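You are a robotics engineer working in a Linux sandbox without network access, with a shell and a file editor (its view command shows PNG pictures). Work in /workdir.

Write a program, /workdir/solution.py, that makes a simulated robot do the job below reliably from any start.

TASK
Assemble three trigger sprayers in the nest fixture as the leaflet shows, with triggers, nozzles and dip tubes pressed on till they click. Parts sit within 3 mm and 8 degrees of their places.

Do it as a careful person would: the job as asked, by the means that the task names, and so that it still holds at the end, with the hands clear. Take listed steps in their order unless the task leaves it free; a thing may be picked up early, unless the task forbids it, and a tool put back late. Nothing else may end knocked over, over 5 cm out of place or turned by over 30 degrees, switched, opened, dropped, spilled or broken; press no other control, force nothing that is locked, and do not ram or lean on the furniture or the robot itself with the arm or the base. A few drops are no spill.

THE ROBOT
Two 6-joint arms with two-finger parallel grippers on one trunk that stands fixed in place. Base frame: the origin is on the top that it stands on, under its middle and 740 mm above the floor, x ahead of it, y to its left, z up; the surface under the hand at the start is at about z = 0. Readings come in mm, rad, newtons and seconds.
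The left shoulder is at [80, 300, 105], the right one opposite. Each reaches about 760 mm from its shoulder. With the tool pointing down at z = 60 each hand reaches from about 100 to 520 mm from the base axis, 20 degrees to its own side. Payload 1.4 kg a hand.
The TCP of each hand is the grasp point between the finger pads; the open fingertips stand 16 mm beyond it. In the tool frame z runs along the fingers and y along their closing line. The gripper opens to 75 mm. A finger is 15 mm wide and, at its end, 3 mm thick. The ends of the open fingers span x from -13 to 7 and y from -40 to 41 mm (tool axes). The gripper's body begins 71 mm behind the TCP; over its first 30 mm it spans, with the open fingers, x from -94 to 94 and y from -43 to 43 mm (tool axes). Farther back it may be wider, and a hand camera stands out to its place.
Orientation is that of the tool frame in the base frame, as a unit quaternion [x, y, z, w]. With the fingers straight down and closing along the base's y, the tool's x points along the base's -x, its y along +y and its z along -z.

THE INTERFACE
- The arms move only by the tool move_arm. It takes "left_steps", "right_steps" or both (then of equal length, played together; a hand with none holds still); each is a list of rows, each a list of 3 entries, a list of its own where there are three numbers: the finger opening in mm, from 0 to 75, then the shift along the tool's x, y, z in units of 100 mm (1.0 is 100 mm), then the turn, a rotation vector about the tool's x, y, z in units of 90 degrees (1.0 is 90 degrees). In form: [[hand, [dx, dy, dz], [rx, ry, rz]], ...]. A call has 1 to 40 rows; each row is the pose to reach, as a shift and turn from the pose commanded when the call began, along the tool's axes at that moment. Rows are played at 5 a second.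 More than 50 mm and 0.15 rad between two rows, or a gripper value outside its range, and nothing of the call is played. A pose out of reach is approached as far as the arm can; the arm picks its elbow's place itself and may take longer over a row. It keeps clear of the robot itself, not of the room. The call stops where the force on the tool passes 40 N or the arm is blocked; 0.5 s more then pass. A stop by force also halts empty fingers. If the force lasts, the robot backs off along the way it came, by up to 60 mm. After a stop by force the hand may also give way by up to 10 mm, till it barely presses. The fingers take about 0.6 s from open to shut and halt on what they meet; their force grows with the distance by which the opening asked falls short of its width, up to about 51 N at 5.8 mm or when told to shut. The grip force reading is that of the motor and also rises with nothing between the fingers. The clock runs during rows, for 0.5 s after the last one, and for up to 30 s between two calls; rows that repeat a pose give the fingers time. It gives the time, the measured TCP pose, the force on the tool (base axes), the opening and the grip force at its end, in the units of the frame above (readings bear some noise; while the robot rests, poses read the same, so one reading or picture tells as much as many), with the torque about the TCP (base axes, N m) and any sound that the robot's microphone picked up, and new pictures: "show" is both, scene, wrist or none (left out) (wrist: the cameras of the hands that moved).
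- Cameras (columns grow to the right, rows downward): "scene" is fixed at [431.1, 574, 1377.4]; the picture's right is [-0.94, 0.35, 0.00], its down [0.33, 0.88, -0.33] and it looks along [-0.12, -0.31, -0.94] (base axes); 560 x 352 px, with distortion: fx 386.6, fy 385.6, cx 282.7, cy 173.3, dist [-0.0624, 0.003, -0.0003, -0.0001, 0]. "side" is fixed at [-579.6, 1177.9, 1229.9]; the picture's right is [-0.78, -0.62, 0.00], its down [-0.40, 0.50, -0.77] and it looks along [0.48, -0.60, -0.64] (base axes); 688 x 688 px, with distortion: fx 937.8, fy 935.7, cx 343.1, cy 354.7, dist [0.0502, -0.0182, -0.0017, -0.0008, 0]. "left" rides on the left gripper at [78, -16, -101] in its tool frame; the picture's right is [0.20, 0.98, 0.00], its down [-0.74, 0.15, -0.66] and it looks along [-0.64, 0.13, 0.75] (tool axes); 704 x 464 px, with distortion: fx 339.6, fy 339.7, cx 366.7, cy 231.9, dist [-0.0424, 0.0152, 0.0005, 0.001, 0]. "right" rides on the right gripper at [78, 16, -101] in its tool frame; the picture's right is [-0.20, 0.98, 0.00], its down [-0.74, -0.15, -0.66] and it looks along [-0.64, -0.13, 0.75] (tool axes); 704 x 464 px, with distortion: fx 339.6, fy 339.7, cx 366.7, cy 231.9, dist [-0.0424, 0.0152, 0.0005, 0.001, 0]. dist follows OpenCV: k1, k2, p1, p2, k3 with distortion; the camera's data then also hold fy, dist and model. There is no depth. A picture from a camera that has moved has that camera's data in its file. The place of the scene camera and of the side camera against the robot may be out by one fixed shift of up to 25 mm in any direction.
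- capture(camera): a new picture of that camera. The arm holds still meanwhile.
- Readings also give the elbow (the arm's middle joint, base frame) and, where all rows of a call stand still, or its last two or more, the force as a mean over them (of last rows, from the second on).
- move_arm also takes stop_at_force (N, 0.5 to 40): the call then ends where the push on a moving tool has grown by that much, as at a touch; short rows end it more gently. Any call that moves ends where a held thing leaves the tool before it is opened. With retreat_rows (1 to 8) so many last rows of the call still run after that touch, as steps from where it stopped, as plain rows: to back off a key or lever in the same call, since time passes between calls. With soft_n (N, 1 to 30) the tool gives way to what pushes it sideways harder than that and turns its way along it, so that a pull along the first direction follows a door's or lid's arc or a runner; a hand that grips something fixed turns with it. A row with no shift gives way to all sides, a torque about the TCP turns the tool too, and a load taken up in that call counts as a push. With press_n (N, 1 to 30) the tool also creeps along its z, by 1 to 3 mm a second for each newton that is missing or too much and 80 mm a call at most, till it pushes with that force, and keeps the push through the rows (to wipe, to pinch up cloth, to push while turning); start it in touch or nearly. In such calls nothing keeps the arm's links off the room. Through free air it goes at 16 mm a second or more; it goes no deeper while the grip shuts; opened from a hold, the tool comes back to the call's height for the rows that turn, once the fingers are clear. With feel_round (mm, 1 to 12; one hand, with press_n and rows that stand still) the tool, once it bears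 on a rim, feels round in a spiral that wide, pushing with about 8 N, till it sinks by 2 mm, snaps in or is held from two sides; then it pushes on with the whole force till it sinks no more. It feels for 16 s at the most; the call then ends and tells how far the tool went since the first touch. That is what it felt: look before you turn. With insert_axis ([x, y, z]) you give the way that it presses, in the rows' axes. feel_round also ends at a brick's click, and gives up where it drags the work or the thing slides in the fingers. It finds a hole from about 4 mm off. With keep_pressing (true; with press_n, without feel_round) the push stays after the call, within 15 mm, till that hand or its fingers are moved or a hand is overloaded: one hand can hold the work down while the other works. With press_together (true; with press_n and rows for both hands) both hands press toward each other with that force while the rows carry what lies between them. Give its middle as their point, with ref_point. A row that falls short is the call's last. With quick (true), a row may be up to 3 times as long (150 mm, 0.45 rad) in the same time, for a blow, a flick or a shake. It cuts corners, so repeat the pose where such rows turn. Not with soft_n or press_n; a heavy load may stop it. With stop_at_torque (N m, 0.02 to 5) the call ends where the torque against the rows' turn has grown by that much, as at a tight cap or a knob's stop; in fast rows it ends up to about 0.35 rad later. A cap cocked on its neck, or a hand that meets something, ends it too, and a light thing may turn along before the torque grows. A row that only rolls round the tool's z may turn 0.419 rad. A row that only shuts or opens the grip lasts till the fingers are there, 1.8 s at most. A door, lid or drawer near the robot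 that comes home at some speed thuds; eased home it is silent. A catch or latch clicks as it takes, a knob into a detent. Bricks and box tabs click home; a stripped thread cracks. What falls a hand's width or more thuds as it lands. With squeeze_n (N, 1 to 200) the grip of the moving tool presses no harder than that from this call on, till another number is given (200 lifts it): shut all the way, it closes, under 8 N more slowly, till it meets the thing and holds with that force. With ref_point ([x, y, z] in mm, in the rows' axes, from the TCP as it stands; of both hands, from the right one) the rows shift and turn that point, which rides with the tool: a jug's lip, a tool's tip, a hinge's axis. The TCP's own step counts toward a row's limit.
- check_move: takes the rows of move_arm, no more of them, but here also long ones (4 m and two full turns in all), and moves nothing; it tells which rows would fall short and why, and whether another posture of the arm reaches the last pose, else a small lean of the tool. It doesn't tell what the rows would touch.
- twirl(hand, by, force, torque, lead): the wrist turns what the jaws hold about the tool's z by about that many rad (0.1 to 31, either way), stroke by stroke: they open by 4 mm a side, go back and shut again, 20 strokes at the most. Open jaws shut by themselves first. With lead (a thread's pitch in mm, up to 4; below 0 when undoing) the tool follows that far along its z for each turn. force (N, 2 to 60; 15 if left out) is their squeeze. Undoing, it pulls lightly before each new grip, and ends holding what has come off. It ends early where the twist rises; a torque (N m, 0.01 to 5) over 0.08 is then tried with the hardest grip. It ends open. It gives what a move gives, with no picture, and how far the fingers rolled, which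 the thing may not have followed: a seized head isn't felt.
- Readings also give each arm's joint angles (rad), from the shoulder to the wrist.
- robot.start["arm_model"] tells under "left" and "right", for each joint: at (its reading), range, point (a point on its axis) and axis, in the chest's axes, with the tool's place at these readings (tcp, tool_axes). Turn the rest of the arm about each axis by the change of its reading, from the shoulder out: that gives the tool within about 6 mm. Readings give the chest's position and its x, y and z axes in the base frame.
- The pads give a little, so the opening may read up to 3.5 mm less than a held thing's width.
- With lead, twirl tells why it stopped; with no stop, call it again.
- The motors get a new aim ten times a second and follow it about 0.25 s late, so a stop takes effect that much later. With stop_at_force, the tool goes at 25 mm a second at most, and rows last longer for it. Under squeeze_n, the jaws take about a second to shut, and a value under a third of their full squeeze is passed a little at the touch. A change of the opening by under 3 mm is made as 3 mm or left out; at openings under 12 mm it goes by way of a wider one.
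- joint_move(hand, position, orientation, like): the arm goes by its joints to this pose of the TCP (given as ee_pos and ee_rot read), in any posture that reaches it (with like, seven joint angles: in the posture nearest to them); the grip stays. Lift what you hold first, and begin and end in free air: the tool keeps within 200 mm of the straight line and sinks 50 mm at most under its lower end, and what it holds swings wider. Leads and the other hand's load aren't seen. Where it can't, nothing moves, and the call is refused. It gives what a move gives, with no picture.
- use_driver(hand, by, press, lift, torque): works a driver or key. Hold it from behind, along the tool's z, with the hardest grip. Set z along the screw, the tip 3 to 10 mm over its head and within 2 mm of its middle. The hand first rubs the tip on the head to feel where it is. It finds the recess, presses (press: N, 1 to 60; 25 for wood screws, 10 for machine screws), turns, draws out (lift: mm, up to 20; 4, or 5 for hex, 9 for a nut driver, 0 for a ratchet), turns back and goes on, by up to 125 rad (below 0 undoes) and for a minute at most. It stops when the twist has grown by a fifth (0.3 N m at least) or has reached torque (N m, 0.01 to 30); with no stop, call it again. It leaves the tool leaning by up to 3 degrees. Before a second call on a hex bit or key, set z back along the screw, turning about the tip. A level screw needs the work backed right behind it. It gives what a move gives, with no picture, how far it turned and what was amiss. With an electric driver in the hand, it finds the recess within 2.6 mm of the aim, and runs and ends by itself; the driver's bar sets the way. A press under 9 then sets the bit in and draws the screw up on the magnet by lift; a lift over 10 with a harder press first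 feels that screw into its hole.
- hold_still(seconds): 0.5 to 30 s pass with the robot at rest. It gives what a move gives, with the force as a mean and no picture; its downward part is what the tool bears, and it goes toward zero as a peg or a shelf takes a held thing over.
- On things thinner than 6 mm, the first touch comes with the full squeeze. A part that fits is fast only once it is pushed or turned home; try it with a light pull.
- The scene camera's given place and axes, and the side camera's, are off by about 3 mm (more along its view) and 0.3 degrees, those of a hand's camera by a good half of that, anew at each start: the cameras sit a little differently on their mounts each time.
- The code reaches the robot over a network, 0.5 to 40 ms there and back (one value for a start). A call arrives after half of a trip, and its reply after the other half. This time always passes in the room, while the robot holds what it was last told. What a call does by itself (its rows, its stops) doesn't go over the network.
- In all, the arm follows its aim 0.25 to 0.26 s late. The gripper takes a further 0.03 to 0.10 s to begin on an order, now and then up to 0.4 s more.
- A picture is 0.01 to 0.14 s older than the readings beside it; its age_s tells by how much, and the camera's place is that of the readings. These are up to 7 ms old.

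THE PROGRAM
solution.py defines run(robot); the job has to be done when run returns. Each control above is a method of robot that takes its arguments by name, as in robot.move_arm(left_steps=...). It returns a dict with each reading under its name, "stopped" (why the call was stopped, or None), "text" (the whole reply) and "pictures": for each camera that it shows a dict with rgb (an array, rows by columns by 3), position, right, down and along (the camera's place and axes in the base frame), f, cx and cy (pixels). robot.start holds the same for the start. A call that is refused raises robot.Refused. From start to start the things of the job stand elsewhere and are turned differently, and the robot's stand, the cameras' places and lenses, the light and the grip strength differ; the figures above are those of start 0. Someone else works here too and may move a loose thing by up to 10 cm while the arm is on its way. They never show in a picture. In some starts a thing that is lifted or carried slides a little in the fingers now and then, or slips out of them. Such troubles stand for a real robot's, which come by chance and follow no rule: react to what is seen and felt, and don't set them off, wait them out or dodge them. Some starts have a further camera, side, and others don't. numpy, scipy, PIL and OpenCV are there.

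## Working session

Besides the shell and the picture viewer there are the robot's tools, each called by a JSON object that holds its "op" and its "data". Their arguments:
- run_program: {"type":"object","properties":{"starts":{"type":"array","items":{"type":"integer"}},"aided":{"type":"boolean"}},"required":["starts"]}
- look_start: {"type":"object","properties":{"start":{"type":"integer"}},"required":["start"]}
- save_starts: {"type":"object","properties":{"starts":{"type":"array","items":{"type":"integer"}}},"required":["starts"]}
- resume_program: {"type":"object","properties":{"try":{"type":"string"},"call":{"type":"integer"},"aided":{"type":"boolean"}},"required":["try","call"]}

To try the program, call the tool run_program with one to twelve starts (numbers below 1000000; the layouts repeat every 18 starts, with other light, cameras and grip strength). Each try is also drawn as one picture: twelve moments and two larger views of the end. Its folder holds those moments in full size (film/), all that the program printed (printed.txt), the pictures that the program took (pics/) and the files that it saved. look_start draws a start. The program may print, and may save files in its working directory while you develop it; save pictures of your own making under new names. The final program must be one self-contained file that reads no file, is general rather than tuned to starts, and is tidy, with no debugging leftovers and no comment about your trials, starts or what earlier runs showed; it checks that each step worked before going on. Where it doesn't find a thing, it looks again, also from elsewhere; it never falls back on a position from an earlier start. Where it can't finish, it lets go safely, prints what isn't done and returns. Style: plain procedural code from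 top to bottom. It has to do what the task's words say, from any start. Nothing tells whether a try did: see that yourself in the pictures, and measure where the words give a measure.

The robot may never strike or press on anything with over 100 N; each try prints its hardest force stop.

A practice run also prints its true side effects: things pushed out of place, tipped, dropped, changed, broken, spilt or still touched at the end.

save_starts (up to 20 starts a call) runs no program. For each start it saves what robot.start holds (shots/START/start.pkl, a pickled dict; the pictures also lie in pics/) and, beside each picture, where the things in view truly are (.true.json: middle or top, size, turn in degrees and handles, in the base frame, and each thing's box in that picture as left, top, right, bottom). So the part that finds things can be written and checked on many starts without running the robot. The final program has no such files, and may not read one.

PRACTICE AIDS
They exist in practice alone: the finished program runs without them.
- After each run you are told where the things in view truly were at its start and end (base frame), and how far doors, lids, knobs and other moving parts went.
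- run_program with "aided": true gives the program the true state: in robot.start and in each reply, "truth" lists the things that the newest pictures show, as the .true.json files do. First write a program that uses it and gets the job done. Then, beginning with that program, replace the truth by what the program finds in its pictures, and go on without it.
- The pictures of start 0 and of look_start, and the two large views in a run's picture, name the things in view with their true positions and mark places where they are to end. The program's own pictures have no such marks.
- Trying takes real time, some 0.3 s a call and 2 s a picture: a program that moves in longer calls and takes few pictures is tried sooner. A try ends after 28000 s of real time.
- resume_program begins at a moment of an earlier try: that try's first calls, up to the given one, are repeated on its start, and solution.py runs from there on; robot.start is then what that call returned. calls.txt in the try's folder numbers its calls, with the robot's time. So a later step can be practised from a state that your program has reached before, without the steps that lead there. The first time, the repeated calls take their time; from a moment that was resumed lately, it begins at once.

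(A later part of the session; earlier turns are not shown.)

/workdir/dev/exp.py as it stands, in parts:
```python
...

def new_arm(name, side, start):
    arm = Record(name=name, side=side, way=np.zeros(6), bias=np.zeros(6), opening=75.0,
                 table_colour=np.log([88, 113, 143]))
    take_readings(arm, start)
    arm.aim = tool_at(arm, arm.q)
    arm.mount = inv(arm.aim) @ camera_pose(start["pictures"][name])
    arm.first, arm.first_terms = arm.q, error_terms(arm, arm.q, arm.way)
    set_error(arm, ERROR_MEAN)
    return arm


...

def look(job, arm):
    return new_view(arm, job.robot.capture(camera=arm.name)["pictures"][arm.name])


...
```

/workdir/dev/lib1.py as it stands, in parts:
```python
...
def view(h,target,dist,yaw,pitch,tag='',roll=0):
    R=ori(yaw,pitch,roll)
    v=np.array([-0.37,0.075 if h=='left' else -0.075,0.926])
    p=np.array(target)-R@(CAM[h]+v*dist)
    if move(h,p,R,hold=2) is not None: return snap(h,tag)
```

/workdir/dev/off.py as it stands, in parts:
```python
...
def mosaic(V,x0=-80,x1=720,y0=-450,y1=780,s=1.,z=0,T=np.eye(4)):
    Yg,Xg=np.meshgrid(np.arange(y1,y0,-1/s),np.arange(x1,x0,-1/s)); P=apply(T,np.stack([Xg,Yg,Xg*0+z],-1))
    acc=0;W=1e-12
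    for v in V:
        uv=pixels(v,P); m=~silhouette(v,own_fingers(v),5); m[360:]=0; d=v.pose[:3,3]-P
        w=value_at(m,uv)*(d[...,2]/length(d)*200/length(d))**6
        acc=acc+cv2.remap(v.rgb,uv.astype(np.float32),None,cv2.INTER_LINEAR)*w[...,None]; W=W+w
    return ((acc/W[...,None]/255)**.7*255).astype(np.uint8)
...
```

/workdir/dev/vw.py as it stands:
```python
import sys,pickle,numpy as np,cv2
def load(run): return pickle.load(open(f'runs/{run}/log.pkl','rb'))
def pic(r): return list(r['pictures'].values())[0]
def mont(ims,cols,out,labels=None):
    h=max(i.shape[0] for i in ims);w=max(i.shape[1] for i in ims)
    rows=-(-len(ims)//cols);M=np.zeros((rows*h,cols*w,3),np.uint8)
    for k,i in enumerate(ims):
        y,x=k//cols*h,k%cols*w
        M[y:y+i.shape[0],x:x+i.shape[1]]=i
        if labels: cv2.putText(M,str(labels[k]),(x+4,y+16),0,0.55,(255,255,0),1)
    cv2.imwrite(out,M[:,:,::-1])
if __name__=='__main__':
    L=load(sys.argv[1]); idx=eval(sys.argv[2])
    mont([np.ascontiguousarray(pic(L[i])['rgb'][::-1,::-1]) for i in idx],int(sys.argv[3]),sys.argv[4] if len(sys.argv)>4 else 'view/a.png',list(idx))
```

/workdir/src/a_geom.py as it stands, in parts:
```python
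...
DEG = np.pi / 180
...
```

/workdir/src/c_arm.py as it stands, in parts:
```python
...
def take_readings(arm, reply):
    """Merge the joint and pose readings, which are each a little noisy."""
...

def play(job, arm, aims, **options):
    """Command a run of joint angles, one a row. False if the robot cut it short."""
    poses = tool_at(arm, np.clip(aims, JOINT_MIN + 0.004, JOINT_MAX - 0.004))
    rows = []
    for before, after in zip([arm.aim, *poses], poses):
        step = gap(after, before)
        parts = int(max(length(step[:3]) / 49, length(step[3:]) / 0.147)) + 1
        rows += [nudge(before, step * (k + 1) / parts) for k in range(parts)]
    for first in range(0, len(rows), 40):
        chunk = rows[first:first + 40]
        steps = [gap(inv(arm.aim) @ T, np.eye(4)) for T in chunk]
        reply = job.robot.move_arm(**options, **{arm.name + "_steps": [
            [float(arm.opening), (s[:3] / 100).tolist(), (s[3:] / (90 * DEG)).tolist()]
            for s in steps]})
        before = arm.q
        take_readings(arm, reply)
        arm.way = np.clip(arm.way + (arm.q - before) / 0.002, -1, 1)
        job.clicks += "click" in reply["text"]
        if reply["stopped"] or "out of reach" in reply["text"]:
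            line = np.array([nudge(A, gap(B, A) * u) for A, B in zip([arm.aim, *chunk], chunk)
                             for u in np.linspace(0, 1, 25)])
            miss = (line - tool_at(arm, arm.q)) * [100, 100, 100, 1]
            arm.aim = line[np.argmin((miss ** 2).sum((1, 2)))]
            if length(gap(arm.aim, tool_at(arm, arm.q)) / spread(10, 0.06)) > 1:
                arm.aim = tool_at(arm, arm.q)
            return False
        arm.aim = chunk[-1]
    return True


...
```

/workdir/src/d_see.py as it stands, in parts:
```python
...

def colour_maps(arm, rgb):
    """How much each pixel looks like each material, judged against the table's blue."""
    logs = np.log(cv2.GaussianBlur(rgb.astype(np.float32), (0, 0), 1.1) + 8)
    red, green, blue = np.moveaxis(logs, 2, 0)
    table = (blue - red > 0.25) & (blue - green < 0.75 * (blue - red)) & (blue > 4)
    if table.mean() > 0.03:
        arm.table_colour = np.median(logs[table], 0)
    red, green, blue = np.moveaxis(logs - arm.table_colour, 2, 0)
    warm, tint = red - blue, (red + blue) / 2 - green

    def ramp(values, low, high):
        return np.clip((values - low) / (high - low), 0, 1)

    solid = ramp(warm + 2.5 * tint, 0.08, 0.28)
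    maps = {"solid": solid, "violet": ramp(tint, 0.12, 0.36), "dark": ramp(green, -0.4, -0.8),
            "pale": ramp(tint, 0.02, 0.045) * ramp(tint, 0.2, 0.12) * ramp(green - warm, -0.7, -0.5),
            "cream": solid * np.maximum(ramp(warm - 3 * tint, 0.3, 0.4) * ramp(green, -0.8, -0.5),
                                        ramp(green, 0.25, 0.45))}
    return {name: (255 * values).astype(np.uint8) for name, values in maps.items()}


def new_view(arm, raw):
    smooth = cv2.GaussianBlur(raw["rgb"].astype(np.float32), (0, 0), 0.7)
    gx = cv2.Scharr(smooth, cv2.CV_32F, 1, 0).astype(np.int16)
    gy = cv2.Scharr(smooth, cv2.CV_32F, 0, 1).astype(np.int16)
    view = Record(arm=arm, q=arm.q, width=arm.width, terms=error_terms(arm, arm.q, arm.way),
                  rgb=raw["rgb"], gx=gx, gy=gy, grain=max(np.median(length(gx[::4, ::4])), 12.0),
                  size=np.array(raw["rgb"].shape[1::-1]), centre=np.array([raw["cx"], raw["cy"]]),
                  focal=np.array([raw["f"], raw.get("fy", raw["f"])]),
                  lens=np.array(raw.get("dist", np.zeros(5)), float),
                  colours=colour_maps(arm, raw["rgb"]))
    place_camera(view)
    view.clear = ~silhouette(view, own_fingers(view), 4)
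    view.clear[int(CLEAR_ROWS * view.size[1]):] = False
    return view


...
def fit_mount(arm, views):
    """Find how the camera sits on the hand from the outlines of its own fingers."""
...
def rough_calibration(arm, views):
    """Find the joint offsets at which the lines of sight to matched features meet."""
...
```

{"op": "run_program", "data": {"starts": [126,127,129,132,137,138,139,140,143,131], "aided": true}}

```text
start 126: the program ran to its end; ended at 78 s after 44 calls; force stops 0; side effects: none; picture: runs/012_start126/film.png
truly, at the start (base frame, mm): sprayer body middle [438.0, 565.0, 35.0], turned 78.0 degrees; pump piston middle [153.0, 13.0, 10.0], turned 55.0 degrees; sprayer body middle [196.0, 475.0, 32.0], turned -29.0 degrees; pump piston middle [197.0, -158.0, 10.0], turned 154.0 degrees; sprayer body middle [521.0, 382.0, 35.0], turned -60.0 degrees; pump piston middle [208.0, -277.0, 10.0], turned 22.0 degrees; blue trigger middle [309.0, -120.0, 15.0], turned -128.0 degrees; blue nozzle middle [313.0, -41.0, 8.0], turned -167.0 degrees; dip tube middle [285.0, 384.0, 20.0], turned -90.0 degrees; blue trigger middle [167.0, -233.0, 7.0], turned 168.0 degrees; blue nozzle middle [271.0, 90.0, 8.0], turned 3.0 degrees; dip tube middle [285.0, 336.0, 20.0], turned -90.0 degrees; blue trigger middle [144.0, -36.0, 7.0], turned -158.0 degrees; blue nozzle middle [335.0, 102.0, 8.0], turned 151.0 degrees; dip tube middle [285.0, 288.0, 20.0], turned -90.0 degrees; leaflet middle [611.0, 116.0, 133.0], turned -94.0 degrees
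truly, at the end (base frame, mm): sprayer body middle [438.0, 565.0, 35.0], turned 78.0 degrees; pump piston middle [153.0, 13.0, 10.0], turned 55.0 degrees; sprayer body middle [196.0, 475.0, 32.0], turned -29.0 degrees; pump piston middle [197.0, -158.0, 10.0], turned 154.0 degrees; sprayer body middle [521.0, 382.0, 35.0], turned -60.0 degrees; pump piston middle [208.0, -277.0, 10.0], turned 22.0 degrees; blue trigger middle [309.0, -120.0, 15.0], turned -128.0 degrees; blue nozzle middle [313.0, -41.0, 8.0], turned -167.0 degrees; dip tube middle [285.0, 384.0, 20.0], turned -90.0 degrees; blue trigger middle [167.0, -233.0, 7.0], turned 168.0 degrees; blue nozzle middle [271.0, 90.0, 8.0], turned 3.0 degrees; dip tube middle [285.0, 336.0, 20.0], turned -90.0 degrees; blue trigger middle [144.0, -36.0, 7.0], turned -158.0 degrees; blue nozzle middle [335.0, 102.0, 8.0], turned 151.0 degrees; dip tube middle [285.0, 288.0, 20.0], turned -90.0 degrees
calls 44 pics 20 cpu 3

start 127: the program ran to its end; ended at 78 s after 44 calls; force stops 0; side effects: none; picture: runs/012_start127/film.png
truly, at the start (base frame, mm): sprayer body middle [273.0, 480.0, 35.0], turned -16.0 degrees; pump piston middle [235.0, -32.0, 10.0], turned -114.0 degrees; sprayer body middle [505.0, 516.0, 35.0], turned 115.0 degrees; pump piston middle [419.0, -214.0, 10.0], turned 39.0 degrees; sprayer body middle [155.0, 186.0, 35.0], turned -59.0 degrees; pump piston middle [257.0, -120.0, 18.0], turned 148.0 degrees; blue trigger middle [168.0, -134.0, 7.0], turned 100.0 degrees; blue nozzle middle [284.0, 188.0, 8.0], turned 105.0 degrees; dip tube middle [235.0, 384.0, 20.0], turned -90.0 degrees; blue trigger middle [252.0, 21.0, 7.0], turned 135.0 degrees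; dip tube middle [235.0, 336.0, 20.0], turned -90.0 degrees; blue trigger middle [469.0, -235.0, 7.0], turned 152.0 degrees; blue nozzle middle [143.0, 39.0, 8.0], turned -115.0 degrees; dip tube middle [235.0, 288.0, 20.0], turned -90.0 degrees; leaflet middle [564.0, 56.0, 133.0], turned -99.0 degrees
truly, at the end (base frame, mm): sprayer body middle [273.0, 480.0, 35.0], turned -16.0 degrees; pump piston middle [235.0, -32.0, 10.0], turned -114.0 degrees; sprayer body middle [505.0, 516.0, 35.0], turned 115.0 degrees; pump piston middle [419.0, -214.0, 10.0], turned 39.0 degrees; sprayer body middle [155.0, 186.0, 35.0], turned -59.0 degrees; pump piston middle [257.0, -120.0, 18.0], turned 148.0 degrees; blue trigger middle [168.0, -134.0, 7.0], turned 100.0 degrees; blue nozzle middle [284.0, 188.0, 8.0], turned 105.0 degrees; dip tube middle [235.0, 384.0, 20.0], turned -90.0 degrees; blue trigger middle [252.0, 21.0, 7.0], turned 135.0 degrees; blue nozzle middle [127.0, -260.0, 8.0], turned 70.0 degrees; dip tube middle [235.0, 336.0, 20.0], turned -90.0 degrees; blue trigger middle [469.0, -235.0, 7.0], turned 152.0 degrees; blue nozzle middle [143.0, 39.0, 8.0], turned -115.0 degrees; dip tube middle [235.0, 288.0, 20.0], turned -90.0 degrees
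calls 44 pics 20 cpu 2

start 129: the program ran to its end; ended at 78 s after 44 calls; force stops 0; side effects: none; picture: runs/012_start129/film.png
truly, at the start (base frame, mm): sprayer body middle [124.0, 488.0, 35.0], turned -101.0 degrees; pump piston middle [298.0, -135.0, 18.0], turned 49.0 degrees; sprayer body middle [186.0, 158.0, 32.0], turned -72.0 degrees; pump piston middle [122.0, -103.0, 10.0], turned -11.0 degrees; sprayer body middle [294.0, 78.0, 35.0], turned 132.0 degrees; pump piston middle [270.0, 203.0, 10.0], turned -162.0 degrees; blue trigger middle [349.0, -198.0, 15.0], turned 154.0 degrees; blue nozzle middle [64.0, 56.0, 8.0], turned -105.0 degrees; dip tube middle [235.0, 434.0, 20.0], turned -90.0 degrees; blue trigger middle [141.0, -8.0, 7.0], turned 102.0 degrees; blue nozzle middle [259.0, -139.0, 16.0], turned 90.0 degrees; dip tube middle [235.0, 386.0, 20.0], turned -90.0 degrees; blue trigger middle [312.0, -71.0, 15.0], turned -178.0 degrees; blue nozzle middle [217.0, 37.0, 8.0], turned -54.0 degrees; dip tube middle [235.0, 338.0, 20.0], turned -90.0 degrees; leaflet middle [568.0, 174.0, 133.0], turned -81.0 degrees
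truly, at the end (base frame, mm): sprayer body middle [124.0, 488.0, 35.0], turned -101.0 degrees; pump piston middle [298.0, -135.0, 18.0], turned 49.0 degrees; sprayer body middle [186.0, 158.0, 32.0], turned -72.0 degrees; pump piston middle [122.0, -103.0, 10.0], turned -11.0 degrees; sprayer body middle [294.0, 78.0, 35.0], turned 132.0 degrees; pump piston middle [270.0, 203.0, 10.0], turned -162.0 degrees; blue trigger middle [349.0, -198.0, 15.0], turned 154.0 degrees; blue nozzle middle [64.0, 56.0, 8.0], turned -105.0 degrees; dip tube middle [235.0, 434.0, 20.0], turned -90.0 degrees; blue trigger middle [141.0, -8.0, 7.0], turned 102.0 degrees; blue nozzle middle [259.0, -139.0, 16.0], turned 90.0 degrees; dip tube middle [235.0, 386.0, 20.0], turned -90.0 degrees; blue trigger middle [312.0, -71.0, 15.0], turned -178.0 degrees; blue nozzle middle [217.0, 37.0, 8.0], turned -54.0 degrees; dip tube middle [235.0, 338.0, 20.0], turned -90.0 degrees
calls 44 pics 20 cpu 2

start 132: the program ran to its end; ended at 78 s after 44 calls; force stops 0; side effects: none; picture: runs/012_start132/film.png
truly, at the start (base frame, mm): sprayer body middle [325.0, 297.0, 35.0], turned 4.0 degrees; pump piston middle [459.0, -8.0, 10.0], turned 74.0 degrees; sprayer body middle [512.0, 465.0, 35.0], turned 150.0 degrees; pump piston middle [319.0, 157.0, 10.0], turned 105.0 degrees; sprayer body middle [198.0, 255.0, 35.0], turned -162.0 degrees; pump piston middle [388.0, -23.0, 18.0], turned -62.0 degrees; blue trigger middle [174.0, -224.0, 7.0], turned 82.0 degrees; blue nozzle middle [206.0, 67.0, 8.0], turned -80.0 degrees; dip tube middle [285.0, 484.0, 20.0], turned -90.0 degrees; blue trigger middle [530.0, -163.0, 7.0], turned 111.0 degrees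; blue nozzle middle [503.0, -111.0, 8.0], turned 136.0 degrees; dip tube middle [285.0, 436.0, 20.0], turned -90.0 degrees; blue trigger middle [280.0, -97.0, 15.0], turned 139.0 degrees; blue nozzle middle [301.0, 79.0, 8.0], turned -177.0 degrees; dip tube middle [285.0, 388.0, 20.0], turned -90.0 degrees; leaflet middle [603.0, 154.0, 133.0], turned -89.0 degrees
truly, at the end (base frame, mm): sprayer body middle [325.0, 297.0, 35.0], turned 4.0 degrees; sprayer body middle [512.0, 465.0, 35.0], turned 150.0 degrees; pump piston middle [319.0, 157.0, 10.0], turned 105.0 degrees; sprayer body middle [198.0, 255.0, 35.0], turned -162.0 degrees; pump piston middle [388.0, -23.0, 18.0], turned -62.0 degrees; blue trigger middle [174.0, -224.0, 7.0], turned 82.0 degrees; blue nozzle middle [206.0, 67.0, 8.0], turned -80.0 degrees; dip tube middle [285.0, 484.0, 20.0], turned -90.0 degrees; blue trigger middle [530.0, -163.0, 7.0], turned 111.0 degrees; blue nozzle middle [503.0, -111.0, 8.0], turned 136.0 degrees; dip tube middle [285.0, 436.0, 20.0], turned -90.0 degrees; blue trigger middle [280.0, -97.0, 15.0], turned 139.0 degrees; blue nozzle middle [301.0, 79.0, 8.0], turned -177.0 degrees; dip tube middle [285.0, 388.0, 20.0], turned -90.0 degrees
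calls 44 pics 20 cpu 2

start 137: the program ran to its end; ended at 78 s after 44 calls; force stops 0; side effects: none; picture: runs/012_start137/film.png
truly, at the start (base frame, mm): sprayer body middle [303.0, 562.0, 35.0], turned 12.0 degrees; pump piston middle [295.0, 153.0, 10.0], turned 142.0 degrees; sprayer body middle [323.0, 301.0, 35.0], turned 129.0 degrees; pump piston middle [467.0, -67.0, 10.0], turned 84.0 degrees; sprayer body middle [299.0, 102.0, 35.0], turned 88.0 degrees; pump piston middle [159.0, 235.0, 10.0], turned -82.0 degrees; blue trigger middle [98.0, 85.0, 7.0], turned -97.0 degrees; blue nozzle middle [160.0, 31.0, 8.0], turned -129.0 degrees; dip tube middle [285.0, 484.0, 20.0], turned -90.0 degrees; blue trigger middle [336.0, -259.0, 7.0], turned -140.0 degrees; blue nozzle middle [358.0, 97.0, 8.0], turned 156.0 degrees; dip tube middle [285.0, 436.0, 20.0], turned -90.0 degrees; blue trigger middle [204.0, -203.0, 7.0], turned -31.0 degrees; blue nozzle middle [223.0, 99.0, 8.0], turned -172.0 degrees; dip tube middle [285.0, 388.0, 20.0], turned -90.0 degrees; leaflet middle [639.0, 146.0, 133.0], turned -97.0 degrees
truly, at the end (base frame, mm): sprayer body middle [303.0, 562.0, 35.0], turned 12.0 degrees; pump piston middle [295.0, 153.0, 10.0], turned 142.0 degrees; sprayer body middle [323.0, 301.0, 35.0], turned 129.0 degrees; pump piston middle [467.0, -67.0, 10.0], turned 84.0 degrees; sprayer body middle [299.0, 102.0, 35.0], turned 88.0 degrees; pump piston middle [159.0, 235.0, 10.0], turned -82.0 degrees; blue trigger middle [98.0, 85.0, 7.0], turned -97.0 degrees; blue nozzle middle [160.0, 31.0, 8.0], turned -129.0 degrees; dip tube middle [285.0, 484.0, 20.0], turned -90.0 degrees; blue trigger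 middle [336.0, -259.0, 7.0], turned -140.0 degrees; blue nozzle middle [358.0, 97.0, 8.0], turned 156.0 degrees; dip tube middle [285.0, 436.0, 20.0], turned -90.0 degrees; blue trigger middle [204.0, -203.0, 7.0], turned -31.0 degrees; blue nozzle middle [223.0, 99.0, 8.0], turned -172.0 degrees; dip tube middle [285.0, 388.0, 20.0], turned -90.0 degrees
calls 44 pics 20 cpu 3

start 138: the program ran to its end; ended at 79 s after 44 calls; force stops 0; side effects: none; picture: runs/012_start138/film.png
truly, at the start (base frame, mm): sprayer body middle [348.0, 92.0, 35.0], turned 144.0 degrees; pump piston middle [272.0, -71.0, 10.0], turned -100.0 degrees; sprayer body middle [254.0, 153.0, 35.0], turned -48.0 degrees; pump piston middle [446.0, -218.0, 10.0], turned -151.0 degrees; sprayer body middle [291.0, 443.0, 35.0], turned 178.0 degrees; pump piston middle [527.0, -291.0, 10.0], turned 144.0 degrees; blue trigger middle [223.0, -252.0, 7.0], turned -13.0 degrees; blue nozzle middle [329.0, -68.0, 8.0], turned 137.0 degrees; dip tube middle [285.0, 334.0, 20.0], turned -90.0 degrees; blue trigger middle [172.0, 127.0, 7.0], turned -148.0 degrees; blue nozzle middle [260.0, 80.0, 8.0], turned -143.0 degrees; dip tube middle [285.0, 286.0, 20.0], turned -90.0 degrees; blue trigger middle [308.0, -360.0, 7.0], turned -97.0 degrees; blue nozzle middle [289.0, 33.0, 8.0], turned -100.0 degrees; dip tube middle [285.0, 238.0, 20.0], turned -90.0 degrees; leaflet middle [618.0, 9.0, 133.0], turned -87.0 degrees
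truly, at the end (base frame, mm): sprayer body middle [348.0, 92.0, 35.0], turned 144.0 degrees; pump piston middle [272.0, -71.0, 10.0], turned -100.0 degrees; sprayer body middle [254.0, 153.0, 35.0], turned -48.0 degrees; pump piston middle [446.0, -218.0, 10.0], turned -151.0 degrees; sprayer body middle [291.0, 443.0, 35.0], turned 178.0 degrees; pump piston middle [527.0, -291.0, 10.0], turned 144.0 degrees; blue trigger middle [223.0, -252.0, 7.0], turned -13.0 degrees; blue nozzle middle [329.0, -68.0, 8.0], turned 137.0 degrees; dip tube middle [285.0, 334.0, 20.0], turned -90.0 degrees; blue trigger middle [172.0, 127.0, 7.0], turned -148.0 degrees; blue nozzle middle [260.0, 80.0, 8.0], turned -143.0 degrees; dip tube middle [285.0, 286.0, 20.0], turned -90.0 degrees; blue trigger middle [308.0, -360.0, 7.0], turned -97.0 degrees; blue nozzle middle [289.0, 33.0, 8.0], turned -100.0 degrees; dip tube middle [285.0, 238.0, 20.0], turned -90.0 degrees
calls 44 pics 20 cpu 2

start 139: the program ran to its end; ended at 78 s after 44 calls; force stops 0; side effects: none; picture: runs/012_start139/film.png
truly, at the start (base frame, mm): sprayer body middle [312.0, 564.0, 35.0], turned -164.0 degrees; pump piston middle [343.0, 64.0, 10.0], turned -75.0 degrees; sprayer body middle [213.0, 151.0, 35.0], turned 13.0 degrees; pump piston middle [484.0, -48.0, 10.0], turned 55.0 degrees; sprayer body middle [561.0, 390.0, 35.0], turned 19.0 degrees; pump piston middle [102.0, -41.0, 10.0], turned -107.0 degrees; blue trigger middle [329.0, -322.0, 7.0], turned -1.0 degrees; blue nozzle middle [236.0, 234.0, 8.0], turned -150.0 degrees; dip tube middle [285.0, 434.0, 20.0], turned -90.0 degrees; blue trigger middle [167.0, -68.0, 7.0], turned -52.0 degrees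; blue nozzle middle [122.0, 71.0, 8.0], turned 1.0 degrees; dip tube middle [285.0, 386.0, 20.0], turned -90.0 degrees; blue trigger middle [296.0, 98.0, 7.0], turned -14.0 degrees; blue nozzle middle [509.0, -118.0, 8.0], turned 13.0 degrees; dip tube middle [285.0, 338.0, 20.0], turned -90.0 degrees; leaflet middle [631.0, 124.0, 133.0], turned -87.0 degrees
truly, at the end (base frame, mm): sprayer body middle [312.0, 564.0, 35.0], turned -164.0 degrees; pump piston middle [343.0, 64.0, 10.0], turned -75.0 degrees; sprayer body middle [213.0, 151.0, 35.0], turned 13.0 degrees; pump piston middle [484.0, -48.0, 10.0], turned 55.0 degrees; sprayer body middle [561.0, 390.0, 35.0], turned 19.0 degrees; pump piston middle [102.0, -41.0, 10.0], turned -107.0 degrees; blue trigger middle [329.0, -322.0, 7.0], turned -1.0 degrees; blue nozzle middle [236.0, 234.0, 8.0], turned -150.0 degrees; dip tube middle [285.0, 434.0, 20.0], turned -90.0 degrees; blue trigger middle [167.0, -68.0, 7.0], turned -52.0 degrees; blue nozzle middle [122.0, 71.0, 8.0], turned 1.0 degrees; dip tube middle [285.0, 386.0, 20.0], turned -90.0 degrees; blue trigger middle [296.0, 98.0, 7.0], turned -14.0 degrees; blue nozzle middle [509.0, -118.0, 8.0], turned 13.0 degrees; dip tube middle [285.0, 338.0, 20.0], turned -90.0 degrees
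calls 44 pics 20 cpu 3

start 140: the program ran to its end; ended at 79 s after 44 calls; force stops 0; side effects: none; picture: runs/012_start140/film.png
truly, at the start (base frame, mm): sprayer body middle [285.0, 450.0, 35.0], turned -56.0 degrees; pump piston middle [183.0, -238.0, 10.0], turned -73.0 degrees; sprayer body middle [471.0, 539.0, 35.0], turned 89.0 degrees; pump piston middle [275.0, -335.0, 10.0], turned 172.0 degrees; sprayer body middle [269.0, 557.0, 35.0], turned 40.0 degrees; blue trigger middle [274.0, 180.0, 7.0], turned -128.0 degrees; blue nozzle middle [110.0, -145.0, 8.0], turned -158.0 degrees; dip tube middle [285.0, 384.0, 20.0], turned -90.0 degrees; blue trigger middle [238.0, 90.0, 7.0], turned -179.0 degrees; blue nozzle middle [335.0, 114.0, 8.0], turned 126.0 degrees; dip tube middle [285.0, 336.0, 20.0], turned -90.0 degrees; blue trigger middle [318.0, 50.0, 7.0], turned 175.0 degrees; blue nozzle middle [151.0, 96.0, 8.0], turned -119.0 degrees; dip tube middle [285.0, 288.0, 20.0], turned -90.0 degrees; leaflet middle [630.0, 96.0, 133.0], turned -96.0 degrees
truly, at the end (base frame, mm): sprayer body middle [285.0, 450.0, 35.0], turned -56.0 degrees; pump piston middle [183.0, -238.0, 10.0], turned -73.0 degrees; sprayer body middle [471.0, 539.0, 35.0], turned 89.0 degrees; pump piston middle [275.0, -335.0, 10.0], turned 172.0 degrees; sprayer body middle [269.0, 557.0, 35.0], turned 40.0 degrees; blue trigger middle [274.0, 180.0, 7.0], turned -128.0 degrees; blue nozzle middle [110.0, -145.0, 8.0], turned -158.0 degrees; dip tube middle [285.0, 384.0, 20.0], turned -90.0 degrees; blue trigger middle [238.0, 90.0, 7.0], turned -179.0 degrees; blue nozzle middle [335.0, 114.0, 8.0], turned 126.0 degrees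; dip tube middle [285.0, 336.0, 20.0], turned -90.0 degrees; blue trigger middle [318.0, 50.0, 7.0], turned 175.0 degrees; blue nozzle middle [151.0, 96.0, 8.0], turned -119.0 degrees; dip tube middle [285.0, 288.0, 20.0], turned -90.0 degrees
calls 44 pics 20 cpu 2

start 143: the program ran to its end; ended at 79 s after 44 calls; force stops 0; side effects: none; picture: runs/012_start143/film.png
truly, at the start (base frame, mm): sprayer body middle [311.0, 224.0, 35.0], turned -70.0 degrees; pump piston middle [387.0, -206.0, 18.0], turned 34.0 degrees; sprayer body middle [333.0, 597.0, 32.0], turned 93.0 degrees; sprayer body middle [507.0, 477.0, 35.0], turned -9.0 degrees; pump piston middle [240.0, 189.0, 10.0], turned -114.0 degrees; blue trigger middle [184.0, -16.0, 7.0], turned -94.0 degrees; dip tube middle [285.0, 434.0, 20.0], turned -90.0 degrees; blue trigger middle [148.0, -129.0, 7.0], turned 31.0 degrees; blue nozzle middle [322.0, 9.0, 8.0], turned -74.0 degrees; dip tube middle [285.0, 386.0, 20.0], turned -90.0 degrees; blue trigger middle [196.0, 152.0, 7.0], turned 46.0 degrees; blue nozzle middle [287.0, -217.0, 16.0], turned 13.0 degrees; dip tube middle [285.0, 338.0, 20.0], turned -90.0 degrees; leaflet middle [617.0, 155.0, 133.0], turned -81.0 degrees
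truly, at the end (base frame, mm): sprayer body middle [311.0, 224.0, 35.0], turned -70.0 degrees; pump piston middle [387.0, -206.0, 18.0], turned 34.0 degrees; sprayer body middle [333.0, 597.0, 32.0], turned 93.0 degrees; sprayer body middle [507.0, 477.0, 35.0], turned -9.0 degrees; pump piston middle [240.0, 189.0, 10.0], turned -114.0 degrees; blue trigger middle [184.0, -16.0, 7.0], turned -94.0 degrees; dip tube middle [285.0, 434.0, 20.0], turned -90.0 degrees; blue trigger middle [148.0, -129.0, 7.0], turned 31.0 degrees; blue nozzle middle [322.0, 9.0, 8.0], turned -74.0 degrees; dip tube middle [285.0, 386.0, 20.0], turned -90.0 degrees; blue trigger middle [196.0, 152.0, 7.0], turned 46.0 degrees; blue nozzle middle [287.0, -217.0, 16.0], turned 13.0 degrees; dip tube middle [285.0, 338.0, 20.0], turned -90.0 degrees
calls 44 pics 20 cpu 2

start 131: the program ran to its end; ended at 78 s after 44 calls; force stops 0; side effects: none; picture: runs/012_start131/film.png
truly, at the start (base frame, mm): sprayer body middle [370.0, 694.0, 34.0], turned 99.0 degrees; pump piston middle [285.0, 356.0, 10.0], turned -92.0 degrees; sprayer body middle [564.0, 571.0, 32.0], turned 177.0 degrees; pump piston middle [485.0, 130.0, 10.0], turned -118.0 degrees; sprayer body middle [167.0, 312.0, 35.0], turned -147.0 degrees; pump piston middle [327.0, 193.0, 10.0], turned -133.0 degrees; blue trigger middle [106.0, -22.0, 7.0], turned 116.0 degrees; blue nozzle middle [242.0, 176.0, 8.0], turned -134.0 degrees; dip tube middle [285.0, 584.0, 20.0], turned -90.0 degrees; blue trigger middle [561.0, 6.0, 7.0], turned 36.0 degrees; blue nozzle middle [289.0, -198.0, 8.0], turned 114.0 degrees; dip tube middle [285.0, 536.0, 20.0], turned -90.0 degrees; blue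 trigger middle [352.0, 263.0, 11.0], turned 75.0 degrees; blue nozzle middle [246.0, 74.0, 16.0], turned -132.0 degrees; dip tube middle [285.0, 488.0, 20.0], turned -90.0 degrees; leaflet middle [639.0, 280.0, 133.0], turned -87.0 degrees
truly, at the end (base frame, mm): sprayer body middle [370.0, 694.0, 34.0], turned 99.0 degrees; pump piston middle [285.0, 356.0, 10.0], turned -92.0 degrees; sprayer body middle [564.0, 571.0, 32.0], turned 177.0 degrees; pump piston middle [485.0, 130.0, 10.0], turned -118.0 degrees; sprayer body middle [167.0, 312.0, 35.0], turned -147.0 degrees; pump piston middle [327.0, 193.0, 10.0], turned -133.0 degrees; blue trigger middle [106.0, -22.0, 7.0], turned 116.0 degrees; blue nozzle middle [242.0, 176.0, 8.0], turned -134.0 degrees; dip tube middle [285.0, 584.0, 20.0], turned -90.0 degrees; blue trigger middle [561.0, 6.0, 7.0], turned 36.0 degrees; blue nozzle middle [289.0, -198.0, 8.0], turned 114.0 degrees; dip tube middle [285.0, 536.0, 20.0], turned -90.0 degrees; blue trigger middle [352.0, 263.0, 11.0], turned 75.0 degrees; blue nozzle middle [246.0, 74.0, 16.0], turned -132.0 degrees; dip tube middle [285.0, 488.0, 20.0], turned -90.0 degrees
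calls 44 pics 20 cpu 3
```

```bash
cd /workdir && cat >> dev/off.py <<'E'
def load_log(run):
    start,L=pickle.load(open(run+'/log.pkl','rb')); arms={n:new_arm(n,s,start) for n,s in(('left',1),('right',-1))}; V=[]
    for n,k,r in L:
        if n=='move_arm':
            a=arms['left' if 'left_steps' in k else 'right']; b=a.q; take_readings(a,r); a.way=np.clip(a.way+(a.q-b)/.002,-1,1)
        if n=='capture': V.append(new_view(arms[k['camera']],r['pictures'][k['camera']]))
    return list(arms.values()),V
R12=sorted(glob.glob('/workdir/runs/012_*'))
E
python3 - <<'E'
s=open('/workdir/dev/exp.py').read()
a=s.index('def new_arm'); b=s.index('def look')
c=open('/workdir/src/c_arm.py').read()
c=c.replace('def play(',s[a:b]+'def play(')
open('/workdir/src/c_arm.py','w').write(c)
open('/workdir/dev/exp.py','w').write(s[b:])
import pickle
st,L=pickle.load(open('/workdir/runs/012_start126/log.pkl','rb'))
print(L[2][2]['text']); print({k:(v if k!='pictures' else {c:list(p) for c,p in v.items()}) for k,v in L[2][2].items() if k not in('text','truth')})
E
ls -la runs/012_start126 runs/012_start126/pics | head -30
cat > dev/t2.py <<'E'
exec(open('dev/off.py').read())
out={}; ims=[]
for run in R12:
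    arms,V=load_log(run)
    for a in arms:
        own=[v for v in V if v.arm is a]; t=time.time(); fit_mount(a,own[::2]); r=rough_calibration(a,own); print(r,a.error[:6]/DEG,time.time()-t)
    out[run]=[(a.mount,a.error) for a in arms]; ims.append(mosaic(V,s=.4))
pickle.dump(out,open('dev/cal12.pkl','wb')); mont(ims,3,'view/a.png')
E
rm view/*; OMP_NUM_THREADS=1 python3 dev/t2.py
```

```text
t: 8.1
left_ee_pos: [226.3, 498.0, 137.7]
left_ee_rot: [-0.419, 0.908, -0.003, 0.004]
left_wrist_force: [-2.1, -1.3, -1.7]
left_mean force: [-0.95, -1.29, -1.22]
left_ft_torque: [0.06, 0.01, -0.01]
left_width: 75.0
left_finger_force: 0.1
left_joint angles: [-0.876, 0.112, 0.0, 1.658, 1.368, 1.562, -0.01]
left_elbow: [92.1, 338.0, 367.2]
right_ee_pos: [156.1, -507.3, 166.6]
right_ee_rot: [0.536, 0.839, -0.056, 0.074]
right_wrist_force: [0.5, -1.8, 0.6]
right_mean force: [0.87, -1.56, 1.22]
right_ft_torque: [0.02, 0.04, -0.01]
right_width: 75.0
right_finger_force: 0.1
right_joint angles: [-1.126, -0.155, 0.0, 1.787, 1.325, 1.588, 0.009]
right_elbow: [50.9, -281.0, 365.9]
left joints allow a turn about the tool's z of: [2.094, -2.094]
chest position: [-0.0, -0.1, 105.1]
chest axes: [[1.0, 0.0, 0.0], [0.0, 1.0, 0.0], [0.0, 0.0, 1.0]]
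{'stopped': None, 't': 8.1, 'left_ee_pos': [226.3, 498.0, 137.7], 'left_ee_rot': [-0.419, 0.908, -0.003, 0.004], 'left_wrist_force': [-2.1, -1.3, -1.7], 'left_mean force': [-0.95, -1.29, -1.22], 'left_ft_torque': [0.06, 0.01, -0.01], 'left_width': 75.0, 'left_finger_force': 0.1, 'left_joint angles': [-0.876, 0.112, 0.0, 1.658, 1.368, 1.562, -0.01], 'left_elbow': [92.1, 338.0, 367.2], 'right_ee_pos': [156.1, -507.3, 166.6], 'right_ee_rot': [0.536, 0.839, -0.056, 0.074], 'right_wrist_force': [0.5, -1.8, 0.6], 'right_mean force': [0.87, -1.56, 1.22], 'right_ft_torque': [0.02, 0.04, -0.01], 'right_width': 75.0, 'right_finger_force': 0.1, 'right_joint angles': [-1.126, -0.155, 0.0, 1.787, 1.325, 1.588, 0.009], 'right_elbow': [50.9, -281.0, 365.9], "left joints allow a turn about the tool's z of": [2.094, -2.094], 'chest position': [-0.0, -0.1, 105.1], 'chest axes': [[1.0, 0.0, 0.0], [0.0, 1.0, 0.0], [0.0, 0.0, 1.0]], 'pictures': {}}
runs/012_start126:
total 24548
drwxr-xr-x  4 agent agent     4096 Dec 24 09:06 .
drwxr-xr-x 39 agent agent     4096 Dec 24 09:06 ..
-rw-r--r--  1 agent agent      803 Jan  1  1970 calls.txt
drwxr-xr-x  2 agent agent     4096 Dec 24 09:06 film
-rw-r--r--  1 agent agent  1295461 Jan  1  1970 film.png
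-rw-r--r--  1 agent agent 23759343 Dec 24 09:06 log.pkl
-rw-r--r--  1 agent agent      469 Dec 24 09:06 notes.txt
drwxr-xr-x  2 agent agent     4096 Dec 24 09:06 pics
-rw-r--r--  1 agent agent       23 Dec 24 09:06 printed.txt
-rw-r--r--  1 agent agent    45684 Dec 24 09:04 solution.py

runs/012_start126/pics:
total 9132
drwxr-xr-x 2 agent agent   4096 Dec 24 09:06 .
drwxr-xr-x 4 agent agent   4096 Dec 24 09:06 ..
-rw-r--r-- 1 agent agent    272 Jan  1  1970 000_left.json
-rw-r--r-- 1 agent agent 414279 Jan  1  1970 000_left.png
-rw-r--r-- 1 agent agent    274 Jan  1  1970 000_right.json
-rw-r--r-- 1 agent agent 336232 Jan  1  1970 000_right.png
-rw-r--r-- 1 agent agent    274 Jan  1  1970 000_scene.json
-rw-r--r-- 1 agent agent 252531 Jan  1  1970 000_scene.png
-rw-r--r-- 1 agent agent    278 Jan  1  1970 000_side.json
-rw-r--r-- 1 agent agent 548041 Jan  1  1970 000_side.png
-rw-r--r-- 1 agent agent    272 Jan  1  1970 005_left.json
-rw-r--r-- 1 agent agent 386879 Jan  1  1970 005_left.png
-rw-r--r-- 1 agent agent    271 Jan  1  1970 007_left.json
-rw-r--r-- 1 agent agent 407861 Jan  1  1970 007_left.png
-rw-r--r-- 1 agent agent    272 Jan  1  1970 010_left.json
(np.float64(0.27688564476885646), 2055) [ 0.    0.5  -0.28 -1.92  0.67 -3.87] 1.0684854984283447
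(np.float64(0.21891891891891893), 740) [-0.    0.8  -0.19  0.6  -1.99  6.43] 0.9033939838409424
(np.float64(0.3051708217913204), 2166) [-0.    0.56 -0.27 -1.79 -0.82 -2.62] 0.8783926963806152
(np.float64(0.2175226586102719), 662) [-0.    0.79 -0.05  4.8   0.69  1.93] 0.7196130752563477
(np.float64(0.2666015625), 2048) [-0.    0.69 -0.18  3.06  0.1   0.9 ] 0.8566946983337402
(np.float64(0.1937269372693727), 542) [ 0.    0.8  -0.03  5.3  -0.08  2.48] 0.7126674652099609
(np.float64(0.24375318714941357), 1961) [-0.    0.63 -0.16  1.02  0.84 -0.41] 0.901343822479248
(np.float64(0.18450704225352113), 710) [-0.    0.81 -0.22 -2.05  0.34 -3.12] 0.7377195358276367
(np.float64(0.283763277693475), 1977) [ 0.    0.62 -0.19  0.34 -2.92  0.16] 0.8513338565826416
(np.float64(0.22456813819577734), 521) [-0.    0.69 -0.17  0.21 -0.03 -0.99] 0.6780734062194824
(np.float64(0.2314300151591713), 1979) [-0.    0.65 -0.26 -0.58 -2.27  2.69] 0.9074220657348633
(np.float64(0.1774960380348653), 631) [ 0.    0.73 -0.19 -0.39 -1.98 -2.52] 0.6756298542022705
(np.float64(0.20801526717557253), 1572) [-0.    0.73 -0.11  4.48  0.33  1.88] 0.8209805488586426
(np.float64(0.21731123388581952), 1086) [-0.    0.74 -0.17  2.52 -0.41  1.11] 0.7890970706939697
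(np.float64(0.23358395989974937), 1995) [ 0.    0.63 -0.15  2.84 -0.72 -0.85] 0.8953709602355957
(np.float64(0.24511545293072823), 563) [-0.    0.73 -0.1   2.51  0.29  1.16] 0.6920132637023926
(np.float64(0.23564356435643563), 2020) [ 0.    0.56 -0.27 -1.1  -0.34  0.1 ] 0.8445560932159424
(np.float64(0.21068249258160238), 674) [ 0.    0.62 -0.3  -3.2   0.48  0.4 ] 0.6813101768493652
(np.float64(0.2536340852130326), 1995) [-0.    0.81 -0.1   3.81 -0.66 -0.74] 0.9026179313659668
(np.float64(0.17109826589595376), 865) [ 0.    0.67 -0.17  1.35  0.97 -1.47] 0.7271676063537598
```

View /workdir/view/a.png

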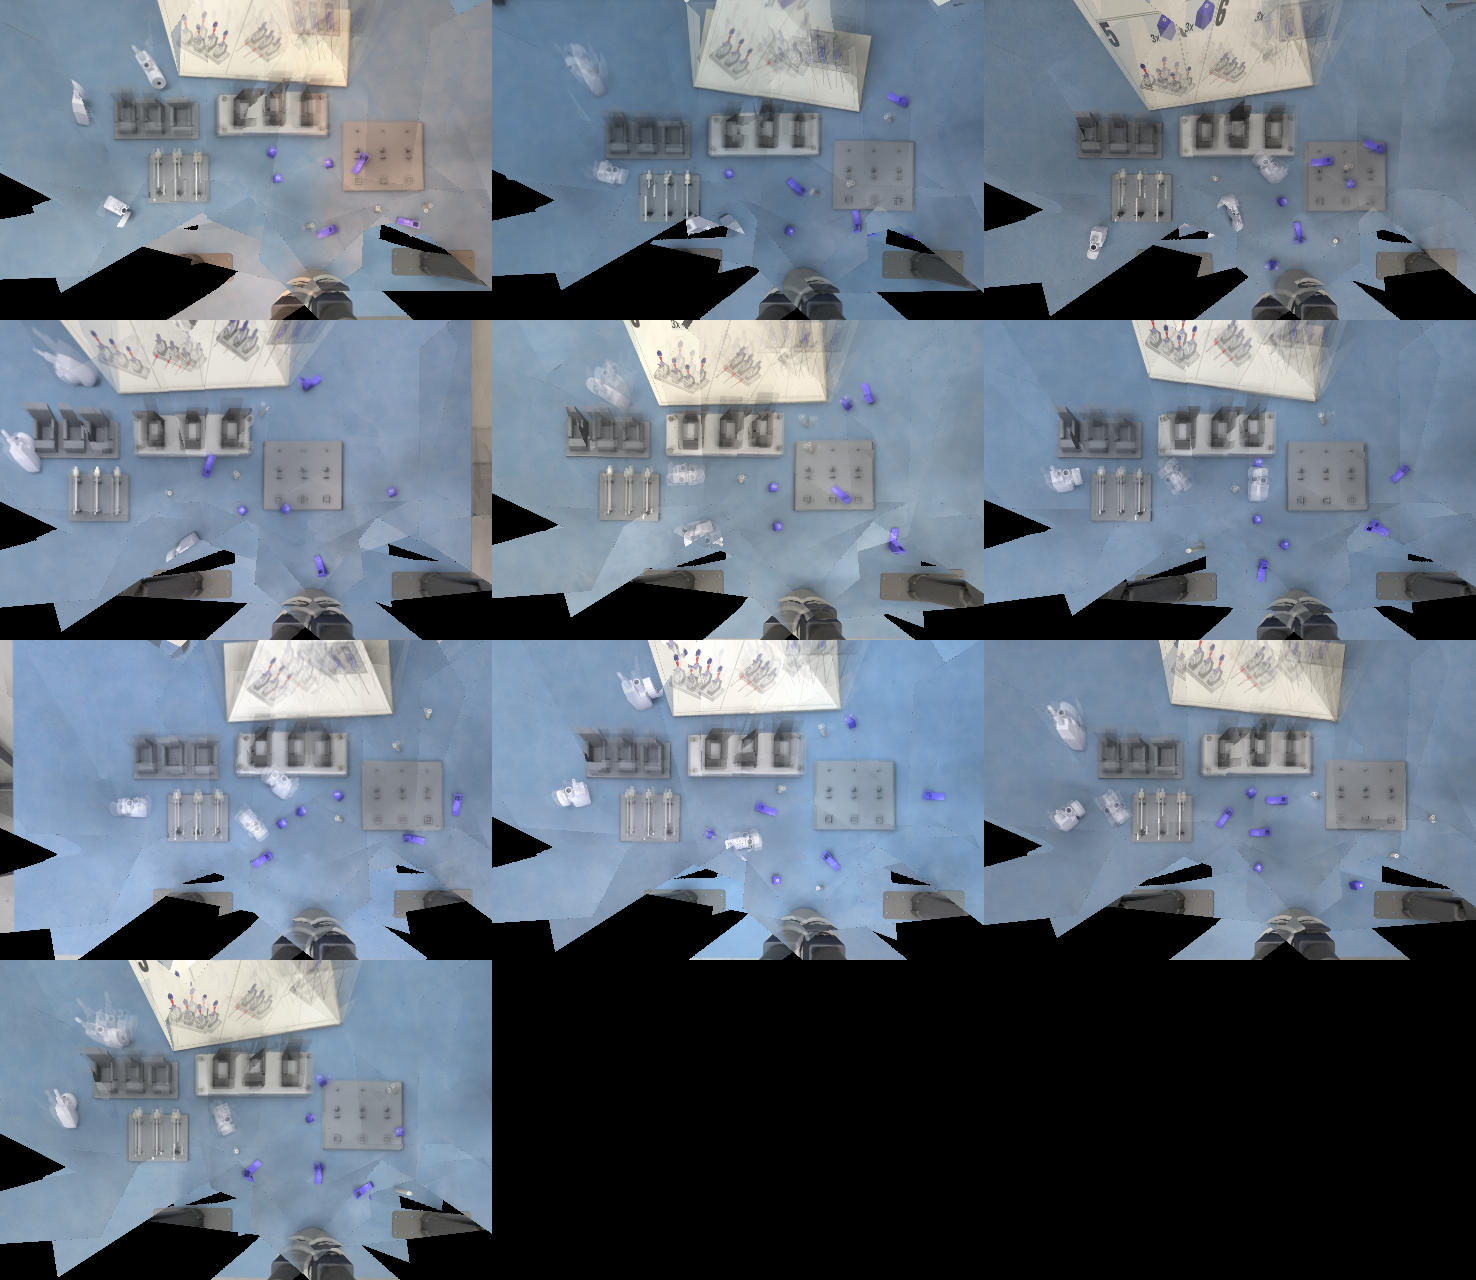

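```bash
cd /workdir && python3 - <<'E'
s=open('src/d_see.py').read()
a=s.index('def colour_maps'); b=s.index('    warm, tint = ')
s=s[:a]+'''def colour_maps(rgb, clear):
    """How much each pixel looks like each material, judged against the table's blue."""
    logs = np.log(cv2.GaussianBlur(rgb.astype(np.float32), (0, 0), 1.1) + 8)
    samples = logs[clear][::7]
    hue = 2 * samples[:, 0] - 1.4 * samples[:, 1] - 0.6 * samples[:, 2]
    table = samples[hue < np.percentile(hue, 3) + 0.16]
    red, green, blue = np.moveaxis(logs - np.median(table, 0), 2, 0)
'''+s[b:]
s=s.replace('''np.zeros(5)), float),
                  colours=colour_maps(arm, raw["rgb"]))''','''np.zeros(5)), float))''')
s=s.replace('''view.size[1]):] = False
''','''view.size[1]):] = False
    view.colours = colour_maps(view.rgb, view.clear)
''')
open('src/d_see.py','w').write(s)
s=open('src/c_arm.py').read()
s=s.replace(''',
                 table_colour=np.log([88, 113, 143]))''',')')
open('src/c_arm.py','w').write(s)
E
cat > dev/t2.py <<'E'
exec(open('dev/off.py').read())
ims=[]
for r,idx in ((0,[12,13,14,3]),(5,[2,3]),(7,[2,13])):
    arms,V=load_log(R12[r])
    for i in idx:
        v=V[i]; c=v.colours
        ims+=[cv2.resize(np.ascontiguousarray(x[360::-1,::-1]),None,fx=.6,fy=.6,interpolation=cv2.INTER_AREA) for x in (v.rgb,np.dstack([c['solid'],c['dark'],c['violet']]),np.dstack([c['cream'],c['pale'],c['pale']]))]
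mont(ims,3,'view/a.png')
E
rm view/*; OMP_NUM_THREADS=1 python3 dev/t2.py
```

```text
(no output)
```

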